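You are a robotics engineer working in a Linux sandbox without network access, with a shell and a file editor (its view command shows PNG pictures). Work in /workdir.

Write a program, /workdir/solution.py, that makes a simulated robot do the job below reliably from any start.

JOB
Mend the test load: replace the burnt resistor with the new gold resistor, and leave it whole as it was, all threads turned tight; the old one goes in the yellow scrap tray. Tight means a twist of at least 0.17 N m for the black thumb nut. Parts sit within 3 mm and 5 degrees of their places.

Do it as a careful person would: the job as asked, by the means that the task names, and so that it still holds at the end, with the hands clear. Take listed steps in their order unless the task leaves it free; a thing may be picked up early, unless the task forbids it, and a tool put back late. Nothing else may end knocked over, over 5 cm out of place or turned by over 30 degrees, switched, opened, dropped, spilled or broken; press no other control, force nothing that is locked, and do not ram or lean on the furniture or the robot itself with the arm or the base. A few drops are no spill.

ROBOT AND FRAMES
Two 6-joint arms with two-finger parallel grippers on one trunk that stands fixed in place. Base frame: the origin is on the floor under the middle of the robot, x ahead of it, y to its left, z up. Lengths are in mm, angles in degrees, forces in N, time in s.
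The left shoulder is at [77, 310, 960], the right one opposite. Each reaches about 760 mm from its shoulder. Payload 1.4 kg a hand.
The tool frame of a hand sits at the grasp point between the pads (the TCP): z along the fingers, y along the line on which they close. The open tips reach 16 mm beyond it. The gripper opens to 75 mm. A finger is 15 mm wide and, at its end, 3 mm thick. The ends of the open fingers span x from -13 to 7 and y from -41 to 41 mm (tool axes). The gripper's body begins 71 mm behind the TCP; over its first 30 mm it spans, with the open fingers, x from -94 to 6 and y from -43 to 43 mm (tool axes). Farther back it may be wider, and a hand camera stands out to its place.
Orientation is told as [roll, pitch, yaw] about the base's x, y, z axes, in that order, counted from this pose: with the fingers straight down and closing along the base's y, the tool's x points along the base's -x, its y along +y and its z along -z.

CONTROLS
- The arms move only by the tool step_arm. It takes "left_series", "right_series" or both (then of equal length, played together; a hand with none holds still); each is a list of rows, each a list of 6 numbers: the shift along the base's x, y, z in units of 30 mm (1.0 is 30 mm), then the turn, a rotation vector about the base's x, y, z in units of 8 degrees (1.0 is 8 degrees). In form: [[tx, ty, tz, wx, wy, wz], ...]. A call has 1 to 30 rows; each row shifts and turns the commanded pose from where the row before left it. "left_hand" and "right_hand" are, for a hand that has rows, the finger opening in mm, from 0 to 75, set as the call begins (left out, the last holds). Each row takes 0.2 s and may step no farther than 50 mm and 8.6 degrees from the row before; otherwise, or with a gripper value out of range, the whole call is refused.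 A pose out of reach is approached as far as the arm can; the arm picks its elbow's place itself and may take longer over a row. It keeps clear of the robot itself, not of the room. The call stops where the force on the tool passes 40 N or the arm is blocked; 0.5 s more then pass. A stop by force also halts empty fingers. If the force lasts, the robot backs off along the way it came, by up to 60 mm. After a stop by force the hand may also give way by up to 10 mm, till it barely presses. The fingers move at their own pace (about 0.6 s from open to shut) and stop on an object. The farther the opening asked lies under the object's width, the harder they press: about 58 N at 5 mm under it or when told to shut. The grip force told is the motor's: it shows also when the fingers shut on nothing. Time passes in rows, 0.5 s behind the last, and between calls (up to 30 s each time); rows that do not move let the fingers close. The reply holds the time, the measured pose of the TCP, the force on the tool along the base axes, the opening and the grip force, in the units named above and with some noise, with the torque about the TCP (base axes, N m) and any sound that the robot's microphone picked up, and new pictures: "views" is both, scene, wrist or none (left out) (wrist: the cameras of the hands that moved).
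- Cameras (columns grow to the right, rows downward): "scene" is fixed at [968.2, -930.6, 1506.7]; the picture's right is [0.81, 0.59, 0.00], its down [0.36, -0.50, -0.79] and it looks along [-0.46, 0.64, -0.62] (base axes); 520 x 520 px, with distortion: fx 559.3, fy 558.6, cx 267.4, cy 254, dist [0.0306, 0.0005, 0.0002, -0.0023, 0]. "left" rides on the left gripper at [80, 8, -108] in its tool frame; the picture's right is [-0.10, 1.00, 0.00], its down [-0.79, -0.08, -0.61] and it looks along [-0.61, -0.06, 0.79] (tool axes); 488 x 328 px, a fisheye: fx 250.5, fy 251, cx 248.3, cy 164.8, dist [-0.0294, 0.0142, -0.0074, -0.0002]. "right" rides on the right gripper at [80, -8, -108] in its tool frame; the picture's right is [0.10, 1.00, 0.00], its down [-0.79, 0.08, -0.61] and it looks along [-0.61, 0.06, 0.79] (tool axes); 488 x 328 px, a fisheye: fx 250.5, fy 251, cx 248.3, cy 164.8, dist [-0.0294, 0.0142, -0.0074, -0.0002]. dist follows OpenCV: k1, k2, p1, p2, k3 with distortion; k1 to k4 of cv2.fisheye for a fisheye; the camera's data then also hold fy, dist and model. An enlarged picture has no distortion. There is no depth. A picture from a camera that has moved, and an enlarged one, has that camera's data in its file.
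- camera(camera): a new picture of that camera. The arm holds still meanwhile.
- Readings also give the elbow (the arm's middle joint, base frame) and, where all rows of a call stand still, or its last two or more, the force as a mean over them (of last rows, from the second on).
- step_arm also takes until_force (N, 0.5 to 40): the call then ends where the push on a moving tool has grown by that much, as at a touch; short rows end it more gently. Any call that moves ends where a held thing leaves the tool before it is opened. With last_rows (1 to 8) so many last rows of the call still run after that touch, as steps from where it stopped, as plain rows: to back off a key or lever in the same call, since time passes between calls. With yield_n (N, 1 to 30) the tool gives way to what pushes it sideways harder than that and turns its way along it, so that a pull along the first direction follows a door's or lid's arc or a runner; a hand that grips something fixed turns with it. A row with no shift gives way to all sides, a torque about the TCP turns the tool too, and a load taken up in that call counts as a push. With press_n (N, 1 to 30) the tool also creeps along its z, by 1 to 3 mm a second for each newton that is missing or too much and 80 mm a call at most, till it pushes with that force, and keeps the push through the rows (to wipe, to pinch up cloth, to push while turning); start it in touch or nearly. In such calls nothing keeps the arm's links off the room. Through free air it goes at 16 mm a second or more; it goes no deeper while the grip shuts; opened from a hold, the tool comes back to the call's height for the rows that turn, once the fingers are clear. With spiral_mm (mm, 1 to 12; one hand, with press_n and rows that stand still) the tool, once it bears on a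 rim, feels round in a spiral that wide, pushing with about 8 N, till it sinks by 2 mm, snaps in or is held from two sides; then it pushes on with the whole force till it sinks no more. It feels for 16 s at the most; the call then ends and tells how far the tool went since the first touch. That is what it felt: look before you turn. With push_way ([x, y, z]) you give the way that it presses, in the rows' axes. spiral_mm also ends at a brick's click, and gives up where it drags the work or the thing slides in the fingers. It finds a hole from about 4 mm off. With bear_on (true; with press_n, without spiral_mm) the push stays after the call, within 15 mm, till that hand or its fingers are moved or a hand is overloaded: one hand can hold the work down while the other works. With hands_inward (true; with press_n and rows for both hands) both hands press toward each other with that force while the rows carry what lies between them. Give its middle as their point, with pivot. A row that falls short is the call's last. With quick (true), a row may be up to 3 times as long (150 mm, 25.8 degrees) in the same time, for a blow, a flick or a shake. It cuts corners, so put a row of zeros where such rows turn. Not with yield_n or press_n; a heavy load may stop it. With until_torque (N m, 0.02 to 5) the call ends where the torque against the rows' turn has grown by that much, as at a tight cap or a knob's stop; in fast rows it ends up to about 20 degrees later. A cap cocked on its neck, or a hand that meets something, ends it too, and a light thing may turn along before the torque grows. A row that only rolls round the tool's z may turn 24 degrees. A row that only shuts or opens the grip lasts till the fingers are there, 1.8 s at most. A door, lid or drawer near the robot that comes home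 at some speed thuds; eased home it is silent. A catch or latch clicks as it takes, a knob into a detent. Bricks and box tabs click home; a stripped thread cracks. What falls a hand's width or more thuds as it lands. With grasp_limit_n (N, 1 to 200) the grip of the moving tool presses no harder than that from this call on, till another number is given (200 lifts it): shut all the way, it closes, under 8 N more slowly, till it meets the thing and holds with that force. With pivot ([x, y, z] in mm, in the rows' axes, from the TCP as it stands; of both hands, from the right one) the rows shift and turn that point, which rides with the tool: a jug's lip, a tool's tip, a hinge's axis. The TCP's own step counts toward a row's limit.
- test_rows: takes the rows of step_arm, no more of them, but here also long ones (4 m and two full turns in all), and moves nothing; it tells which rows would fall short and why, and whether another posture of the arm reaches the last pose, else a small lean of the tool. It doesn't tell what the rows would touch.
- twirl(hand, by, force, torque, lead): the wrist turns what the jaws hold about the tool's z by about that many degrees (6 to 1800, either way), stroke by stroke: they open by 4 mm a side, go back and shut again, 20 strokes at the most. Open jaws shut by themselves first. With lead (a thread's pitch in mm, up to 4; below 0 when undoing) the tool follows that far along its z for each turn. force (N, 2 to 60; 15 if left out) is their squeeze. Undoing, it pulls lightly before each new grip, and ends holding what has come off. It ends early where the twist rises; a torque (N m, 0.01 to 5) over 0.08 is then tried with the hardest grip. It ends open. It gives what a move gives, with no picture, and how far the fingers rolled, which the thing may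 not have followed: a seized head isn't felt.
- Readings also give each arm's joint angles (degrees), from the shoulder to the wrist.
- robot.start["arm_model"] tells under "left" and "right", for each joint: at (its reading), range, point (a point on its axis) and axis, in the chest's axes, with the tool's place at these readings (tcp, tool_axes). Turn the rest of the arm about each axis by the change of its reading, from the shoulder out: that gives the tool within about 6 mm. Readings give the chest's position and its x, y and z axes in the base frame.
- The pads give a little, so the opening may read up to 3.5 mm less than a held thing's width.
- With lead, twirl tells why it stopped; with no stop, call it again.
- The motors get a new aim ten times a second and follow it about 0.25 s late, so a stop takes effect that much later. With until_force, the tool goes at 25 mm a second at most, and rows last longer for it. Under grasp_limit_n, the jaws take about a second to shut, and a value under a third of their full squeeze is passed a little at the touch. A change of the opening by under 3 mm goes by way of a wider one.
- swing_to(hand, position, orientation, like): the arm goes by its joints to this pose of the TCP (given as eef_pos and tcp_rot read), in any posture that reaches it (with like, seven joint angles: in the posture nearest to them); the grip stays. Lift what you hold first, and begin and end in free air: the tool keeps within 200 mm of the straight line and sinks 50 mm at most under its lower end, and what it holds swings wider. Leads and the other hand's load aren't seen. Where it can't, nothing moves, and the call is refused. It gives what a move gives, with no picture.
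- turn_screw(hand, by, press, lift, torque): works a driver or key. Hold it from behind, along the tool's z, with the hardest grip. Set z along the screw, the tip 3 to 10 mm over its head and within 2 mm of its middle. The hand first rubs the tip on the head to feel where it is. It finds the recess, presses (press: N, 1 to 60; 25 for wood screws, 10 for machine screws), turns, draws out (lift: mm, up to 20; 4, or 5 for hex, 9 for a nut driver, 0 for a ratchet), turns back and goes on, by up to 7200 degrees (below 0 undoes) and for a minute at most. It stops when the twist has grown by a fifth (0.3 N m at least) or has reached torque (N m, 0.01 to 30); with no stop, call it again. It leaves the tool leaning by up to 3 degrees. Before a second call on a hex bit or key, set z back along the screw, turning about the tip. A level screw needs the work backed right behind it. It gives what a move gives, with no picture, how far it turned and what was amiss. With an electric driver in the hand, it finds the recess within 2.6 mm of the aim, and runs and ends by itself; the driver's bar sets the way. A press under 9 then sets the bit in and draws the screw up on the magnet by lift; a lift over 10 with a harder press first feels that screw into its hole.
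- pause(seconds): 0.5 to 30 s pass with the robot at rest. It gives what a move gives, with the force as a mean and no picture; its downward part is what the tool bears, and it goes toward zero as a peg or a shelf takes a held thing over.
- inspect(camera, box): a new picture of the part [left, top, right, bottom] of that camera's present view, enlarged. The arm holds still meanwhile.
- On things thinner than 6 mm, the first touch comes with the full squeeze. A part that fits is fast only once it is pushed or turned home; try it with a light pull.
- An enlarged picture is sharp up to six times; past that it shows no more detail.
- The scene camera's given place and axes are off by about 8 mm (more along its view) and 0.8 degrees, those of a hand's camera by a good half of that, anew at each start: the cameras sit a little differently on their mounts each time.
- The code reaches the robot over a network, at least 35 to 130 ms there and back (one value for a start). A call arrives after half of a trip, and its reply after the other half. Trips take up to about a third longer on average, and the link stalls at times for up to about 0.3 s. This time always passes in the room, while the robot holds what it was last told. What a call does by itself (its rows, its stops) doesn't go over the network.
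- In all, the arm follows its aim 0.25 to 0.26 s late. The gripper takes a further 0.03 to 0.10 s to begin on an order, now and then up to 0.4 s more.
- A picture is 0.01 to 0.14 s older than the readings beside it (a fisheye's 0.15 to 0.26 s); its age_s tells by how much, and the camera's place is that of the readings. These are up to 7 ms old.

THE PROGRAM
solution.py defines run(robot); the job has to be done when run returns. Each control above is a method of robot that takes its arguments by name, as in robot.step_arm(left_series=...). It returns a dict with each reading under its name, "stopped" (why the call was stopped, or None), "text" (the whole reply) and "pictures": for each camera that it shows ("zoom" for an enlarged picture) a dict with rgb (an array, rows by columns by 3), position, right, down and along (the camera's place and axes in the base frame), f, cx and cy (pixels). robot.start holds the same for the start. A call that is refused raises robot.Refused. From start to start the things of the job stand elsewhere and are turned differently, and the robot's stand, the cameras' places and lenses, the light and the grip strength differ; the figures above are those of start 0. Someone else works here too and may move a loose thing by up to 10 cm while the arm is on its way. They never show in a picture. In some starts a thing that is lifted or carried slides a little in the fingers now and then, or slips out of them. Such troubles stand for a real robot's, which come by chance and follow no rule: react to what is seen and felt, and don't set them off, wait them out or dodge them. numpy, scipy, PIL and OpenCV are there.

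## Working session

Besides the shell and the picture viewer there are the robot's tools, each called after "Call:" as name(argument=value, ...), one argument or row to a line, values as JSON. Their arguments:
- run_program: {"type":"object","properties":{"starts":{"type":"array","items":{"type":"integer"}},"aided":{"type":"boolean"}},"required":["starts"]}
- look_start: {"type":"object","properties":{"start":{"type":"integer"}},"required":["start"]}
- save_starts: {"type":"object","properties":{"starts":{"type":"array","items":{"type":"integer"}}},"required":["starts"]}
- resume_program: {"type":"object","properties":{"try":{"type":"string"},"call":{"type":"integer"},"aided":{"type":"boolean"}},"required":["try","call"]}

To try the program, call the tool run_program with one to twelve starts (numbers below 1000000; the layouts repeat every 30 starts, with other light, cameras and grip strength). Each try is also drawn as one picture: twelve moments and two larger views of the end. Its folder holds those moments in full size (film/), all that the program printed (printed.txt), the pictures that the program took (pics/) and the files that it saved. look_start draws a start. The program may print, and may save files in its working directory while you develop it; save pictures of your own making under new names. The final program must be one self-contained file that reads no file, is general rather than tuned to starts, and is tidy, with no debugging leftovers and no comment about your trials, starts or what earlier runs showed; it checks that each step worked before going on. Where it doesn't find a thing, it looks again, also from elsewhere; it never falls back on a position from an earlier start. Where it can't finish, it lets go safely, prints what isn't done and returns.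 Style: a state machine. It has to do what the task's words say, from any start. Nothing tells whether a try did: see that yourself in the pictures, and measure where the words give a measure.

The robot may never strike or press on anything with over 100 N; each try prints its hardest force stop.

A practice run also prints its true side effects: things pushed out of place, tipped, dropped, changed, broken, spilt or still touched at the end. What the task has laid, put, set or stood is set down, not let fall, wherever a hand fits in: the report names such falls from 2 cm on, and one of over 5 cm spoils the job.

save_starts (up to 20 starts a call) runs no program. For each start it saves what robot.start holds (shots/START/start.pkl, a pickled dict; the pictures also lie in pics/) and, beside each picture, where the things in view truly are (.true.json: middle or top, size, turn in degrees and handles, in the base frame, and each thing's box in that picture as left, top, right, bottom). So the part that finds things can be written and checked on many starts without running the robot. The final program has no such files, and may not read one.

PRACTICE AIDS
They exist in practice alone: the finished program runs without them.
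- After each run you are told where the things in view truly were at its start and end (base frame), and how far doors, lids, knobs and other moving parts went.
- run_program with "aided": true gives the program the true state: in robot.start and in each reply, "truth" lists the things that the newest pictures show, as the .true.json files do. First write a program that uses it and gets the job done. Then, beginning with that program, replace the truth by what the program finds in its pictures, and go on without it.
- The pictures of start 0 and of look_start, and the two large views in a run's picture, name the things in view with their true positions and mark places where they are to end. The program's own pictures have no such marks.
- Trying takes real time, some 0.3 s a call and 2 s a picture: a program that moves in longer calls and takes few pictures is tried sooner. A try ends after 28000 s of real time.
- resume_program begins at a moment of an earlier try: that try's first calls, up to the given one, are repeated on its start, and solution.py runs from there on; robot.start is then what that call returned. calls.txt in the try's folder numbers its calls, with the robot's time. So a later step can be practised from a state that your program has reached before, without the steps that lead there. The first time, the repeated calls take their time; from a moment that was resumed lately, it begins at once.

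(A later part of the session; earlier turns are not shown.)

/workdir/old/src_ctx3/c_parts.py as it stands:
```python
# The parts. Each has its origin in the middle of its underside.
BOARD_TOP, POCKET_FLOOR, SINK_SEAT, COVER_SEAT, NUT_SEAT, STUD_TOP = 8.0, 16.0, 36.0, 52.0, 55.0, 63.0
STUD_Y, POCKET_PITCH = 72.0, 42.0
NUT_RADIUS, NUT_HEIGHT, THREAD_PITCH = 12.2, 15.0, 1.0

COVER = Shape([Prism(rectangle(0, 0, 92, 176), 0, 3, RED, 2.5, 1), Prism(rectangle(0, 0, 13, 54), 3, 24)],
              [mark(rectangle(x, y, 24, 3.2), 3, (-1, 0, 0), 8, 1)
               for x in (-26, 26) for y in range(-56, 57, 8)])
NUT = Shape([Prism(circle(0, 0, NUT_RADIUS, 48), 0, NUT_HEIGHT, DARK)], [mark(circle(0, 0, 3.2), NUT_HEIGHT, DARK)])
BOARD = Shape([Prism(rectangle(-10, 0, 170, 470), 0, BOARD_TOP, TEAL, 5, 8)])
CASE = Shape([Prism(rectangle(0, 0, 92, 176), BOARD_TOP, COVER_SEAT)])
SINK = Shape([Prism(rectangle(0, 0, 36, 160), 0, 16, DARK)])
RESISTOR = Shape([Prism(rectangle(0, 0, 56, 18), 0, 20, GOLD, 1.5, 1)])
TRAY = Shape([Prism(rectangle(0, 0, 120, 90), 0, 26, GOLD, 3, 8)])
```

```bash
cd /workdir && cat src/a_geom.py src/b_shapes.py src/c_parts.py
```

```text
"""Mends the test load with the left arm, guided by the camera on its hand.

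Lengths are in mm and angles in degrees; poses are 4 x 4 matrices. The work frame has its
origin on the table under the middle of the case, x away from the robot and z up.
"""
from collections import namedtuple
from contextlib import suppress
from functools import cache
from itertools import combinations, product

import cv2
import numpy as np
from numpy.linalg import inv as inverse
from scipy.spatial import ConvexHull


class Setback(Exception):
    """A step did not work; it may be tried again."""


# ------------------------------------------------------------------ poses

UP = np.array([0.0, 0.0, 1.0])
FINGERS_DOWN = np.diag([-1.0, 1.0, -1.0])


def rot(vector):
    return cv2.Rodrigues(np.radians(np.asarray(vector, float)))[0]


def rotvec(matrix):
    return np.degrees(cv2.Rodrigues(np.ascontiguousarray(matrix[:3, :3]))[0].ravel())


def pose(position=(0, 0, 0), rotation=np.eye(3)):
    result = np.eye(4)
    result[:3, :3], result[:3, 3] = rotation, position
    return result


def flat(x, y, z, yaw=0.0):
    return pose([x, y, z], rot([0, 0, yaw]))


def apply(p, points):
    return np.asarray(points, float) @ p[:3, :3].T + p[:3, 3]


def about(point, vector):
    """The turn by a rotation vector about a point."""
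    turn = rot(vector)
    return pose(point - turn @ point, turn)


def raised(p, height):
    return pose(height * UP) @ p


def difference(a, b):
    """The shift and the rotation vector that lead from pose a to pose b."""
    return np.concatenate([b[:3, 3] - a[:3, 3], rotvec(b[:3, :3] @ a[:3, :3].T)])


def moved(p, step):
    return pose(p[:3, 3] + step[:3], rot(step[3:]) @ p[:3, :3])


def heading(p):
    return np.degrees(np.arctan2(p[1, 0], p[0, 0]))


def tilt(p):
    return np.degrees(np.arccos(np.clip(p[2, 2], -1, 1)))


def wrap(angle, period=360.0):
    return (angle + period / 2) % period - period / 2


def length(vector):
    return float(np.linalg.norm(vector))


def unit(vector):
    return vector / length(vector)


# ------------------------------------------------------------------ shapes

# A tint weighs red, green, blue and the least of the three so that a thing stands out from what surrounds it.
RED, GOLD, SOOTY = (1, -.5, -.5, 0), (.5, .5, -1, 0), (0, -.5, -.5, 0)
LIGHT, DARK, GREY = (.33, .33, .33, 0), (-.33, -.33, -.33, 0), (0, 0, 0, 1)


def edge(a, b, outward, tint, step=3.0, trim=0.0):
    """Samples of an edge, as rows of point, direction, outward direction and tint."""
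    a, b = np.asarray(a, float), np.asarray(b, float)
    size = length(b - a)
    way = (b - a) / size
    count = max(1, round((size - 2 * trim) / step))
    along = trim + (np.arange(count) + .5) / count * (size - 2 * trim)
    return np.c_[a + along[:, None] * way, np.tile(np.r_[way, outward, tint], (count, 1))]


def mirrored(samples, signs=((1, 1), (1, -1), (-1, 1), (-1, -1))):
    """Edge samples with their mirror images in x and y."""
    return np.vstack([samples * np.r_[[x, y, 1] * 3, 1, 1, 1, 1] for x, y in signs])


def rectangle(x, y, size_x, size_y):
    return np.array([[1, 1], [-1, 1], [-1, -1], [1, -1]]) * [size_x / 2, size_y / 2] + [x, y]


def circle(x, y, radius, sides=24):
    angles = np.arange(sides) * 2 * np.pi / sides
    return np.c_[x + radius * np.cos(angles), y + radius * np.sin(angles)]


def mark(outline, z, tint, step=3.0, trim=0.0):
    """The edge of a flat patch that has more of the tint than what lies around it."""
    return np.vstack([edge([*a, z], [*b, z], [b[1] - a[1], a[0] - b[0], 0] / np.hypot(*(b - a)), tint, step, trim)
                      for a, b in zip(outline, np.roll(outline, -1, 0))])


class Solid:
    """A convex body."""

    def __init__(self, corners):
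        self.corners = np.asarray(corners, float)
        self.planes = np.unique(ConvexHull(self.corners).equations.round(6), axis=0)

    def hides(self, eye, points, grow):
        """Tells for each point whether this body lies between it and the eye."""
        outside = self.planes[:, :3] @ eye + self.planes[:, 3] - grow
        rate = (points - eye) @ self.planes[:, :3].T
        crossing = -outside / np.where(np.abs(rate) < 1e-9, 1e-9, rate)
        enters = np.where(rate <= -1e-9, crossing, 0).max(1)
        leaves = np.where(rate > -1e-9, crossing, 1).min(1)
        return np.maximum(enters, 0) < np.minimum(leaves, 1)

    def gaps(self, points):
        return (points @ self.planes[:, :3].T + self.planes[:, 3]).max(1)

    def contour(self, eye):
        return []


class Prism(Solid):
    """An upright prism; with a tint, its contour is looked for in the pictures."""

    def __init__(self, outline, low, high, tint=None, step=2.0, trim=0.0):
        count = len(outline)
        super().__init__(np.c_[np.vstack([outline, outline]), np.repeat([low, high], count)])
        self.edges = []
        if tint is None:
            return
        sides = np.roll(outline, -1, 0) - outline
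        normals = np.c_[sides[:, 1], -sides[:, 0], np.zeros(count)] / np.hypot(*sides.T)[:, None]
        for i in range(count):
            a, b = outline[i], outline[(i + 1) % count]
            for start, end, other in (([*a, high], [*b, high], UP), ([*a, low], [*b, low], -UP),
                                      ([*a, low], [*a, high], normals[i - 1])):
                samples = edge(start, end, normals[i] + other, tint, step, trim)
                self.edges.append((np.array(start), normals[i], other, samples))

    def contour(self, eye):
        return [samples for point, one, other, samples in self.edges
                if ((eye - point) @ one > 0) != ((eye - point) @ other > 0)]


class Shape:
    """A thing made of convex bodies, with marks on it. Creases are marks that show from their outer side only."""

    def __init__(self, solids, marks=(), creases=()):
        self.solids, self.marks, self.creases = solids, list(marks), creases
        self.corners = np.vstack([np.zeros((0, 3))] + ([s.corners for s in solids] or [m[:, :3] for m in marks]))

    def hides(self, eye, points, grow):
        return np.any([np.zeros(len(points), bool)] + [solid.hides(eye, points, grow) for solid in self.solids], 0)

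    def gaps(self, points):
        return np.min([solid.gaps(points) for solid in self.solids], 0)

    def edges(self, eye, with_marks=True):
        contours = [samples for solid in self.solids for samples in solid.contour(eye)]
        creases = [rows[((eye - rows[:, :3]) * rows[:, 6:9]).sum(1) > 0] for rows in self.creases]
        rows = np.vstack(contours + (self.marks + creases if with_marks or not contours else []))
        return rows[~self.hides(eye, rows[:, :3], -0.15)]

    @cache
    def probes(self, step=6.0):
        """Points spread over the bodies."""
        return np.vstack([np.linspace(a, b, int(length(b - a) / step) + 2) for solid in self.solids
                          for a, b in combinations(solid.corners[::len(solid.corners) // 16 + 1], 2)])


def finger_solids(width):
    """The fingers at this opening, in the tool frame."""
    sections = ((16, -6, 2.5), (-15, -28, 6.5), (-71, -70, 24))
    return [Solid([[x, side * (width / 2 + y), z] for z, back, thick in pair for x in (6, back) for y in (0, thick)])
            for side in (-1, 1) for pair in (sections[:2], sections[1:])]


def fingertip_shape(width):
    """The edges that the camera sees of the fingers' ends, in the tool frame."""
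    lines = (((5.5, 1.1, 16), (5.5, 2.0, 16), (1, 0, 1), .15), ((6, 2.56, 13), (6, 5.21, -2), (0, 1, 0), 1.5),
             ((3, -.28, 16), (-4, -.28, 16), (0, -1, 0), 1.4), ((-8, -.32, 13), (-16, -.68, 1.5), (0, -1, 0), 2.8))
    half = np.array([0, width / 2, 0])
    return Shape([], [mirrored(edge(a + half, b + half, out, (.3, -.65, -.65, 0), step), ((1, 1), (1, -1)))
                      for a, b, out, step in lines])


GRIPPER_BODY = Prism(rectangle(-44, 0, 100, 120), -200, -71)
CAMERA_BODY = Prism(rectangle(80, 0, 50, 60), -140, -90)

# The parts. Each has its origin in the middle of its underside.
BOARD_TOP, SOCKET_FLOOR, SOCKET_RIM, SINK_SEAT, COVER_SEAT, NUT_SEAT, STUD_TOP = 8.0, 16.0, 21.2, 36.0, 52.0, 55.0, 63.0
STUD_Y, SOCKET_YS, THREAD_PITCH, THREAD_LENGTH, TRAY_FLOOR = 72.0, (-42.0, 0.0, 42.0), 1.0, 6.0, 4.0
FIN_XS = np.linspace(-17, 17, 7)


def case_shape(gold_ys):
    """The open case, in the work frame, with gold resistors in these sockets."""
    solids = [Prism(rectangle(0, 0, 91.6, 175.6), BOARD_TOP, SOCKET_FLOOR - 1)]
    for side in (-1, 1):
        solids += [Prism(rectangle(0, side * 86.1, 91.8, 3.7), BOARD_TOP, COVER_SEAT),
                   Prism(rectangle(side * 44.05, 0, 3.7, 170), BOARD_TOP, 31.8),
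                   Prism(circle(0, side * STUD_Y, 3, 8), BOARD_TOP, STUD_TOP)]
    lines = (((0, 87.95, 52.15), (44, 87.95, 52.15), (0, 1, 0), GREY, 3),
             ((0, 84.25, 52.15), (44, 84.25, 52.15), (0, -1, 0), GREY, 4),
             ((45.9, 85, 52.15), (45.9, 87.2, 52.15), (1, 0, 0), GREY, .7),
             ((45.9, 0, 31.8), (45.9, 82, 31.8), (1, 0, 0), GREY, 4),
             ((42.2, 0, 31.8), (42.2, 82, 31.8), (-1, 0, 0), GREY, 5),
             ((46, 0, 9.65), (46, 66, 9.65), (1, 0, -1), RED, 5),
             ((0, 88, 9.65), (26, 88, 9.65), (0, 1, -1), RED, 4))
    solids += [Prism(rectangle(0, y, 60, 22.6), BOARD_TOP, SOCKET_RIM + .8) for y in SOCKET_YS]
    solids += [Prism(rectangle(0, y, 55.8, 17.75), SOCKET_FLOOR, SINK_SEAT, GOLD, 1.5, 1) for y in gold_ys]
    return Shape(solids, [mirrored(edge(*line)) for line in lines] + [label_mark(y, SOCKET_FLOOR) for y in gold_ys])


def label_mark(y, z):
    return mark(rectangle(0, y, 50, 14.05), z + 20.5, LIGHT, 2.5, 1)


BOARD = Shape([Prism(rectangle(-10, 0, 170, 470), 0, BOARD_TOP)])
BRACKETS = Shape([Prism(rectangle(0, 0, 106, 190), BOARD_TOP, 20)])
STUD = Shape([Prism(circle(0, 0, 3), 0.5, 7, GREY, 1)])
COVER = Shape([Prism(rectangle(0, 0, 92, 176), 0, 3, RED, 2.5, 1), Prism(rectangle(0, 0, 13, 54), 3, 24)],
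              [mark(rectangle(x, y, 24, 3.2), 3, (-1, 0, 0, 0), 8, 1) for x in (-26, 26) for y in range(-56, 57, 8)])
NUT = Shape([Prism(circle(0, 0, 12.2, 48), 0, 15, DARK)], [mark(circle(0, 0, 3.2), 15, DARK)])
SINK = Shape([Prism(rectangle(0, 0, 36, 160), 0, 4, DARK, 3, 1), Prism(rectangle(0, 0, 35.8, 120), 4, 15.8)],
             [edge((x + side, -58, 16), (x + side, 58, 16), (side, 0, 0), GREY, 12)
              for x in FIN_XS for side in (-1, 1) if abs(x + side) < 17]
             + [edge((x - .6, side * 60, 16), (x + .6, side * 60, 16), (0, side, 0), GREY, .6)
                for x in FIN_XS for side in (-1, 1)],
             [edge((-17, side * 80, 4), (17, side * 80, 4), (0, side, 0), GREY, 2) for side in (-1, 1)]
             + [edge((x - .6, side * 60, 4), (x + .6, side * 60, 4), (0, side, 0), DARK, .6)
                for x in FIN_XS for side in (-1, 1)]
             + [mark(circle(0, side * STUD_Y, 4)[::-1], 4, GREY) for side in (-1, 1)])
BLOCK = Shape([Prism(rectangle(0, 0, 56, 19), .5, 19.5, GOLD, 1.5, 1)])
RESISTOR = Shape([Prism(rectangle(0, 0, 55.8, 17.75), 0, 20, GOLD, 1.5, 1)], [label_mark(0, 0)])
BURNT = Shape([Prism(rectangle(0, 0, 56, 18), 0, 20, SOOTY, 1.5, 1)])
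TRAY_OUTLINE = Shape([Prism(rectangle(0, 0, 120, 90), 0, 26, GOLD, 3, 7)])
TRAY = Shape([Prism(rectangle(0, side * 42.5, 120, 5), 0, 26) for side in (-1, 1)]
             + [Prism(rectangle(side * 57.5, 0, 5, 90), 0, 26) for side in (-1, 1)])
```

```bash
cd /workdir && cat src/d_view.py src/e_chain.py src/f_arm.py
```

```text
# ------------------------------------------------------------------ pictures

Fit = namedtuple("Fit", "pose support count information")


def camera_pose(picture):
    left, _, right = np.linalg.svd(np.array([picture["right"], picture["down"], picture["along"]], float).T)
    return pose(picture["position"], left @ right)


def sample(image, pixels, method=cv2.INTER_CUBIC):
    """The colours at an array of pixel positions."""
    grid = np.asarray(pixels, np.float32).reshape(len(pixels), -1, 2)
    return cv2.remap(image, grid, None, method, borderMode=cv2.BORDER_REPLICATE).reshape(*np.shape(pixels)[:-1], 4)


class View:
    """A picture of the hand camera, with the poses of camera and tool in the work frame."""

    def __init__(self, picture, width):
        self.image = np.dstack([picture["rgb"], np.min(picture["rgb"], 2)]).astype(np.float32)
        self.focal = np.array([picture["f"], picture.get("fy", picture["f"])], float)
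        self.centre = np.array([picture["cx"], picture["cy"]], float)
        self.fisheye = np.asarray(picture["dist"], float) if picture.get("model") == "fisheye" else None
        self.reading, self.hand = camera_pose(picture), Shape([GRIPPER_BODY, *finger_solids(width)])
        self.joints = self.camera = self.tool = None

    @property
    def eye(self):
        return self.camera[:3, 3]

    def bent(self, angle):
        return np.polyval(np.r_[self.fisheye[::-1], 1], angle * angle)

    def project(self, points):
        local = (np.atleast_2d(points) - self.eye) @ self.camera[:3, :3]
        if self.fisheye is None:
            return local[:, :2] / np.maximum(local[:, 2:], 1e-3) * self.focal + self.centre
        radius = np.hypot(local[:, 0], local[:, 1]) + 1e-9
        angle = np.minimum(np.arctan2(radius, local[:, 2]), 1.45)
        return local[:, :2] * (angle * self.bent(angle) / radius)[:, None] * self.focal + self.centre

    def on_plane(self, pixels, z):
        """Where the rays through these pixels meet the level z."""
        plane = (np.atleast_2d(pixels) - self.centre) / self.focal
        if self.fisheye is not None:
            angle = radius = np.hypot(*plane.T) + 1e-9
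            for _ in range(6):
                angle = radius / self.bent(angle)
            plane = plane * (np.tan(np.minimum(angle, 1.5)) / radius)[:, None]
        rays = np.c_[plane, np.ones(len(plane))] @ self.camera[:3, :3].T
        return self.eye + rays * ((z - self.eye[2]) / np.minimum(rays[:, 2], -1e-3))[:, None]

    def sees(self, points, others=()):
        """Tells for each point whether it is in the picture and hidden by neither the hand nor the others."""
        pixels = self.project(points)
        seen = (pixels > 3).all(1) & (pixels < np.array(self.image.shape[1::-1]) - 4).all(1)
        if self.fisheye is not None:
            seen &= np.hypot(*((pixels - self.centre) / self.focal).T) < 1.0
        toward = self.eye - points
        clear = points + 3 * toward / np.linalg.norm(toward, axis=1)[:, None]
        for shape, place, ends in [(self.hand, self.tool, points)] + [(*other, clear) for other in others]:
            back = inverse(place)
            seen[seen] = ~shape.hides(apply(back, self.eye), apply(back, ends[seen]), 1.0)
        return seen

    def colours(self, points):
        """The colours at an array of points."""
        return sample(self.image, self.project(points.reshape(-1, 3)).reshape(*points.shape[:-1], 2))

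    def scale(self, point):
        """Pixels to the mm at this point."""
        return self.focal[0] / length(point - self.eye)

    def visible_edges(self, shape, place, others, with_marks=True):
        rows = shape.edges(apply(inverse(place), self.eye), with_marks)
        return rows[self.sees(apply(place, rows[:, :3]), others)]

    def expected(self, rows, place):
        """Where the edge samples fall in the picture, and their outward normals there."""
        points = apply(place, rows[:, :3])
        pixels = self.project(points)
        way = self.project(points + .2 * rows[:, 3:6] @ place[:3, :3].T) - pixels
        out = self.project(points + .2 * rows[:, 6:9] @ place[:3, :3].T) - pixels
        normals = np.c_[-way[:, 1], way[:, 0]] / (np.hypot(*way.T)[:, None] + 1e-12)
        return pixels, normals * np.where((normals * out).sum(1) < 0, -1, 1)[:, None]

    def edges_near(self, pixels, normals, tints, reach):
        """Finds along each normal the place where the tint drops most."""
        span = max(2, round(reach / 5), round(self.focal[0] / 500))
        offsets = np.arange(-2 * round(reach) - span - 1, 2 * round(reach) + span + 2) / 2
        lines = pixels[:, None] + offsets[:, None] * normals[:, None]
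        aside = np.c_[-normals[:, 1], normals[:, 0]][:, None] * span / 2
        profile = (sum(sample(self.image, lines + k * aside) for k in (-1, 0, 1)) * tints[:, None]).sum(2) / 3
        drops, offsets = profile[:, :-2 * span] - profile[:, 2 * span:], offsets[span:-span]
        peaks = (drops[:, 1:-1] >= drops[:, :-2]) & (drops[:, 1:-1] >= drops[:, 2:])
        best = 1 + np.argmax(drops[:, 1:-1] * peaks * np.exp(-.5 * (offsets[1:-1] / reach) ** 2), 1)
        before, at, after = (drops[np.arange(len(best)), best + k] for k in (-1, 0, 1))
        fine = np.clip(.25 * (before - after) / np.minimum(before - 2 * at + after, -1e-6), -.5, .5)
        return pixels + (offsets[best] + fine)[:, None] * normals, (at > 3) & (at >= before) & (at >= after)

    def likely_places(self, rows, guess, search, turn):
        """The few poses, shifted by up to search and turned by up to turn, whose edges match the picture best."""
        middle = apply(guess, rows[:, :3].mean(0))
        stride = max(1.0, search * self.scale(middle) / 16)
        smooth = cv2.GaussianBlur(self.image, (0, 0), stride)
        steps = np.arange(-search * self.scale(middle), search * self.scale(middle) + .1, stride)
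        shifts = np.stack(np.meshgrid(steps, steps), -1)
        to_space = np.linalg.pinv((self.project(middle + np.eye(3)) - self.project(middle)).T)
        turns = round(turn * np.ptp(rows[:, :2], axis=0).max() / 300)
        peaks = []
        for depth, yaw in product((-.6, 0, .6), np.linspace(-turn, turn, 2 * turns + 1) if turns else [0]):
            place = pose(depth * search * unit(middle - self.eye)) @ about(middle, yaw * UP) @ guess
            pixels, normals = self.expected(rows, place)
            spots = pixels[:, None, None] + shifts
            inner, outer = (sample(smooth, spots + k * stride * normals[:, None, None], cv2.INTER_LINEAR) for k in (-1, 1))
            score = np.tanh(np.einsum("nijc,nc->nij", inner - outer, rows[:, 9:]) / 15).mean(0)
            score *= 1 - .1 * (shifts ** 2).sum(2) / steps[0] ** 2
            peaks += [(score[i, j], pose(to_space @ shifts[i, j]) @ place)
                      for i, j in np.argwhere(score >= cv2.dilate(score, np.ones((5, 5))))]
        return [place for _, place in sorted(peaks, key=lambda peak: -peak[0])[:4]]

    def refine(self, shape, place, guess, spread, others, reach):
        """Draws a shape's edges onto those in the picture that lie within reach."""
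        prior, scale = np.diag(1 / np.square(spread)), self.scale(apply(place, shape.corners.mean(0)))
        finest = max(1.5, .5 * scale)
        for window in [*np.geomspace(max(reach * scale, finest), finest, 4 if reach < 3 else 8), finest]:
            rows = self.visible_edges(shape, place, others, window <= max(2.5 * scale, finest + .01))
            if len(rows) < 8:
                return Fit(guess, 0.0, 0, np.zeros((6, 6)))
            pixels, normals = self.expected(rows, place)
            found, good = self.edges_near(pixels, normals, rows[:, 9:], window)
            for _ in range(3):
                points = apply(place, rows[:, :3])
                errors = ((self.project(points) - found) * normals).sum(1)
                rates = np.stack([((self.project(points + .01 * axis) - found) * normals).sum(1) - errors
                                  for axis in np.eye(3)], 1) / .01
                slopes = np.c_[rates, np.radians(np.cross(points - place[:3, 3], rates))]
                weights = good / (1 + (3 * errors / window) ** 2) ** 2 / (window / 3) ** 2
                information = slopes.T @ (slopes * weights[:, None])
                pull = slopes.T @ (weights * errors) + prior @ difference(guess, place)
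                place = moved(place, -np.linalg.solve(information + prior, pull))
        matched = normals[good & (np.abs(errors) < .65 * finest)]
        shares = np.linalg.eigvals(np.linalg.solve(normals.T @ normals + np.eye(2), matched.T @ matched))
        return Fit(place, float(shares.real.min()), len(matched), information)

    def fit(self, shape, guess, spread, others=(), search=0.0, turn=0.0, reach=1.5):
        """Fits a shape to the picture. spread: how far guess may be off, in its three shifts and three turns.

        The support of the result is the share of its edges that were found, in the direction where it is least.
        """
        rows = self.visible_edges(shape, guess, others)
        starts = [guess]
        if search and len(rows) >= 8:
            starts += self.likely_places(rows[::len(rows) // 150 + 1], guess, search, turn)
        return max((self.refine(shape, start, guess, spread, others, reach) for start in starts),
                   key=lambda fit: fit.support * fit.count / (1 + .02 * length(difference(guess, fit.pose) / spread) ** 2))


def best(fits):
    return max(fits, key=lambda fit: fit.support * fit.count, default=Fit(np.eye(4), 0.0, 0, np.zeros((6, 6))))


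# ------------------------------------------------------------------ the arm's geometry

GRIP_POINT = np.array([-2.0, 0.0, 11.0])    # the middle of the pads' ends, in the tool frame
MOVING_JOINTS = [0, 1, 3, 4, 5, 6]
JOINT_RESERVE = np.array([[8, 8], [8, 8], [38, 25], [12, 12], [20, 20], [9, 9]])    # kept from the limits in plans


def read_pose(reply, side):
    roll, pitch, yaw = reply[side + "_tcp_rot"]
    return pose(reply[side + "_eef_pos"], rot([0, 0, yaw]) @ rot([0, pitch, 0]) @ rot([roll, 0, 0]) @ FINGERS_DOWN)


def hand_at(point, yaw, lean, roll=0.0):
    """The tool pose with the pads' ends at a point; lean tips the wrist back, toward the camera's side."""
    turn = rot([0, 0, yaw]) @ rot([0, -lean, 0]) @ rot([roll, 0, 0]) @ FINGERS_DOWN
    return pose(point - turn @ GRIP_POINT, turn)


def hand_angles(tool):
    """Yaw, lean and roll of a tool pose."""
    turn = tool[:3, :3] @ FINGERS_DOWN
    return np.degrees([np.arctan2(turn[1, 0], turn[0, 0]), np.arcsin(turn[2, 0]), np.arctan2(turn[2, 1], turn[2, 2])])


def hand_above(tips, yaw, lean):
    """The tool pose over the origin that has the fingers' lowest corner at the height tips."""
    tool = hand_at(np.zeros(3), yaw, lean)
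    return raised(tool, tips - apply(tool, [[6, 0, 16], [-6, 0, 16]])[:, 2].min())


class Chain:
    """An arm's joints as the motors read them, in the base frame."""

    def __init__(self, start, side):
        model = {key: np.array(value, float) for key, value in start["arm_model"][side].items()}
        chest = pose(start["chest position"], np.array(start["chest axes"], float).T)
        self.zero, self.limits = model["at"][MOVING_JOINTS], model["range"][MOVING_JOINTS]
        self.points = apply(chest, model["point"][MOVING_JOINTS])
        self.axes = np.array([unit(chest[:3, :3] @ axis) for axis in model["axis"][MOVING_JOINTS]])
        self.tool = read_pose(start, side)

    def links(self, joints):
        result = [np.eye(4)]
        for point, axis, angle in zip(self.points, self.axes, joints - self.zero):
            result.append(result[-1] @ about(point, axis * angle))
        return result

    def place(self, joints):
        return self.links(joints)[-1] @ self.tool

    def bearing(self, p):
        x, y = p[:2, 3] - self.points[0, :2]
        return np.degrees(np.arctan2(y, x))

    def solve(self, target, joints=None):
        """The joint angles that reach a pose, nearest to the given ones; None if there are none."""
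        if joints is None:
            swing = self.bearing(target) - self.bearing(self.tool)
            turns = np.array([swing, 0, 0, 0, 0, heading(target) - heading(self.tool) - swing])
            joints = wrap(self.zero + turns * np.sign(self.axes[:, 2]))
        for _ in range(15):
            links = np.array(self.links(joints))
            tool = links[-1] @ self.tool
            error = difference(tool, target)
            if length(error) < .02:
                return joints
            axes = np.einsum("nij,nj->ni", links[:-1, :3, :3], self.axes)
            points = np.einsum("nij,nj->ni", links[:-1, :3, :3], self.points) + links[:-1, :3, 3]
            slopes = np.c_[np.radians(np.cross(axes, tool[:3, 3] - points)), axes].T
            step = np.linalg.solve(slopes.T @ slopes + 1e-4 * np.eye(6), slopes.T @ error)
            joints = joints + step / max(1, np.abs(step).max() / 25)
        return None

    def margin(self, joints, reserve=JOINT_RESERVE):
        """By how many degrees the joints stay within their range, less a reserve."""
        if joints is None:
            return -90.0
        return (np.c_[joints - self.limits[:, 0], self.limits[:, 1] - joints] - reserve).min()


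class Calibration:
    """Tells where hand and camera truly are, from the joints' readings. It learns from pictures of the case.

    Its numbers are the offsets of the six joints, the shift and turn of the arm's base, the shift
    of the hand on the wrist and the turn of the camera on the hand. The anchor takes up the rest,
    so that the latest sighting is met exactly.
    """

    def __init__(self, start, side):
        self.chain = Chain(start, side)
        self.nominal_mount = inverse(self.chain.tool) @ camera_pose(start["pictures"][side])
        self.origin, self.anchor, self.camera_shift = np.eye(4), np.eye(4), np.zeros(3)
        self.spread = np.repeat([3.0, 25.0, 2.5, 2.5, 0.5], [6, 3, 3, 3, 3])
        self.numbers = np.zeros(18)
        self.sightings = []

    def base(self, numbers):
        return self.origin @ pose(numbers[6:9]) @ about(self.chain.points[0], numbers[9:12])

    def mount(self, numbers):
        return about(GRIP_POINT, numbers[15:]) @ pose(self.camera_shift) @ self.nominal_mount

    def tool(self, joints):
        numbers = self.numbers
        return self.anchor @ self.base(numbers) @ self.chain.place(joints + numbers[:6]) @ pose(numbers[12:15])

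    def joints_for(self, tool, near=None):
        numbers = self.numbers
        target = inverse(self.anchor @ self.base(numbers)) @ tool @ pose(-numbers[12:15])
        joints = self.chain.solve(target, None if near is None else near + numbers[:6])
        return None if joints is None else joints - numbers[:6]

    def place(self, view):
        view.tool = self.tool(view.joints)
        view.camera = view.tool @ self.mount(self.numbers)
        return view

    def learn(self, view, fit, place):
        """Takes in that the thing of this fit truly has the given pose."""
        noise = np.diag(np.repeat([0.7, 0.2], 3) ** 2) + 4 * inverse(fit.information + 1e-4 * np.eye(6))
        seen = inverse(view.camera) @ fit.pose
        known = [np.abs(sighting[0] - view.joints).max() < 6 for sighting in self.sightings]
        if sum(known) < 2:
            self.sightings.append((view.joints, seen, place, inverse(np.linalg.cholesky(noise))))
            self.update()
        self.anchor = np.eye(4)
        self.anchor = place @ inverse(self.tool(view.joints) @ self.mount(self.numbers) @ seen)
        self.place(view)

    def errors(self, numbers):
        base, hand = self.base(numbers), pose(numbers[12:15]) @ self.mount(numbers)
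        return np.concatenate([weight @ difference(place, base @ self.chain.place(joints + numbers[:6]) @ hand @ seen)
                               for joints, seen, place, weight in self.sightings])

    def update(self):
        """Fits the numbers to all sightings; those that disagree with the rest count less."""
        errors = self.errors(self.numbers)
        slopes = np.stack([self.errors(self.numbers + step) - errors for step in .05 * np.eye(18)], 1) / .05
        step, weights = np.zeros(18), np.ones(len(errors))
        for _ in range(5):
            step = -np.linalg.solve(slopes.T @ (slopes * weights[:, None]) + np.diag(self.spread ** -2),
                                    slopes.T @ (weights * errors) + self.numbers / self.spread ** 2)
            weights = 1 / np.sqrt(1 + ((errors + slopes @ step) / 2) ** 2)
        self.numbers = self.numbers + step


# ------------------------------------------------------------------ moving and looking

JOINT_DRAG = np.array([0.17, 0.17, 0.25, 0.4, 0.35, 0.35])    # how far friction lets each joint trail its command


class Arm:
    """One arm with its gripper and camera. Poses are in the work frame."""

    def __init__(self, robot, side):
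        self.robot, self.side = robot, side
        self.calibration = Calibration(robot.start, side)
        self.chain = self.calibration.chain
        self.lens = View(robot.start["pictures"][side], 0)
        self.note(robot.start)
        self.command = self.joints

    def note(self, reply):
        side = self.side
        told = np.array(reply[side + "_joint angles"], float)[MOVING_JOINTS]
        exact = self.chain.solve(read_pose(reply, side), told)
        self.joints = told if exact is None else exact
        self.width, self.squeeze = reply[side + "_width"], reply[side + "_grip_force"]
        self.force, self.moment = np.array(reply[side + "_wrist_force"]), np.array(reply[side + "_moment"])
        self.heard = reply.get("heard") or ""

    @property
    def tool(self):
        return self.calibration.tool(self.joints)

    @property
    def point(self):
        return apply(self.tool, GRIP_POINT)

    @property
    def foot(self):
        """A point on the axis round which the whole arm swings."""
        return apply(self.calibration.origin, self.chain.points[0])

    def bearing(self, point):
        x, y = (point - self.foot)[:2]
        return np.degrees(np.arctan2(y, x))

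    def reaches(self, *targets):
        return all(self.chain.margin(self.calibration.joints_for(target)) >= 0 for target in targets)

    def over(self, point, turn=0.0):
        """A pose to look from: at the point or as near to it as the arm gets, leaning no more than it must."""
        back = unit((self.foot - point) * [1, 1, 0])
        for short, lean in product(range(0, 400, 25), (8, 16, 24)):
            target = hand_at(point + short * back, self.bearing(point) + turn, lean)
            if self.reaches(target):
                return target
        raise Setback("no place to look from is in reach")

    def play(self, path, opening=None, wait=0, **options):
        """Runs through poses, one a row, after some rows at rest. Each joint is led by its drag."""
        joints, commands, lead = self.joints, [self.command] * (wait + 1), np.zeros(6)
        for target in path:
            previous, joints = joints, self.calibration.joints_for(target, joints)
            if self.chain.margin(joints, 0) < -2:
                raise Setback("a pose on the way is out of reach")
            lead = np.clip(lead + 5 * (joints - previous), -JOINT_DRAG, JOINT_DRAG)
            commands.append(joints + lead)
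        places = [self.chain.place(command) for command in commands]
        rows = [(difference(a, b) / np.repeat([30, 8], 3)).tolist() for a, b in zip(places, places[1:])]
        if opening is not None:
            options[self.side + "_hand"] = float(opening)
        for first in range(0, len(rows), 30):
            reply = self.robot.step_arm(**{self.side + "_series": rows[first:first + 30]}, **options)
            self.note(reply)
            if reply["stopped"]:
                self.command = self.joints
                raise Setback("the arm was stopped: " + reply["stopped"])
        self.command = commands[-1]
        return joints

    def path(self, start, end, step, turn=6.5):
        """Poses from start to end, in steps of so many mm and degrees; the wrist turns the way that it can."""
        ends = []
        for tool in (start, end):
            point, angles = apply(tool, GRIP_POINT), hand_angles(tool)
            angles[0] = self.bearing(point) + wrap(angles[0] - self.bearing(point))
            ends.append(np.r_[point, angles])
        change = ends[1] - ends[0]
        count = int(max(length(change[:3]) / step, np.abs(change[3:]).sum() / turn)) + 1
        return [hand_at(p[:3], *p[3:]) for p in np.linspace(*ends, count + 1)[1:]]

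    def go(self, *targets, step=30.0, **options):
        """Moves through free air. What the joints fall short by, under a load, is made up for from then on."""
        stops = [self.tool, *targets]
        legs = [self.path(a, b, step) + [b] for a, b in zip(stops, stops[1:]) if length(difference(a, b)) > .01]
        wanted = self.play(sum(legs, []), **options)
        if length(self.point - apply(targets[-1], GRIP_POINT)) > 12:
            raise Setback("the arm did not get where it was sent")
        self.command = self.command - .7 * (wanted - self.joints)

    def feel(self, target, step, give):
        """Moves straight up or down till the target is reached or the hand trails by give. Tells which."""
        height = self.tool[2, 3] - target[2, 3]
        for rest in np.linspace(height, 0, int(abs(height) / step) + 2)[1:]:
            self.play([raised(target, rest)] * 2)
            if (self.tool[2, 3] - target[2, 3] - rest) * np.sign(height) > give:
                return False
        return True

    def relax(self):
        """Takes the push off whatever the hand touches."""
        self.play([self.tool])

    def shut(self, force):
        self.play([], 0, wait=6, grasp_limit_n=force)

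    def open(self, width):
        for _ in range(3):
            self.play([], width, wait=2)
            if abs(self.width - width) < 2:
                return

    def view(self, picture):
        view = View(picture, self.width)
        exact = self.chain.solve(view.reading @ inverse(self.calibration.nominal_mount), self.joints)
        view.joints = self.joints if exact is None else exact
        return self.calibration.place(view)

    def look(self):
        """The camera's whole picture."""
        return self.view(self.robot.camera(camera=self.side)["pictures"][self.side])

    def look_at(self, points, border=8.0):
        """An enlarged picture of what lies within border of these points."""
        self.lens.joints = self.joints
        lens = self.calibration.place(self.lens)
        size = np.array(lens.image.shape[1::-1])
        pixels = np.clip(lens.project(points), 0, size)
        half = np.minimum(np.maximum(np.ptp(pixels, axis=0) / 2 + border * lens.scale(points.mean(0)), 36), size / 2)
        middle = np.clip((pixels.min(0) + pixels.max(0)) / 2, half, size - half)
        box = [int(value) for value in np.r_[middle - half, middle + half]]
        return self.view(self.robot.inspect(camera=self.side, box=box)["pictures"]["zoom"])
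```

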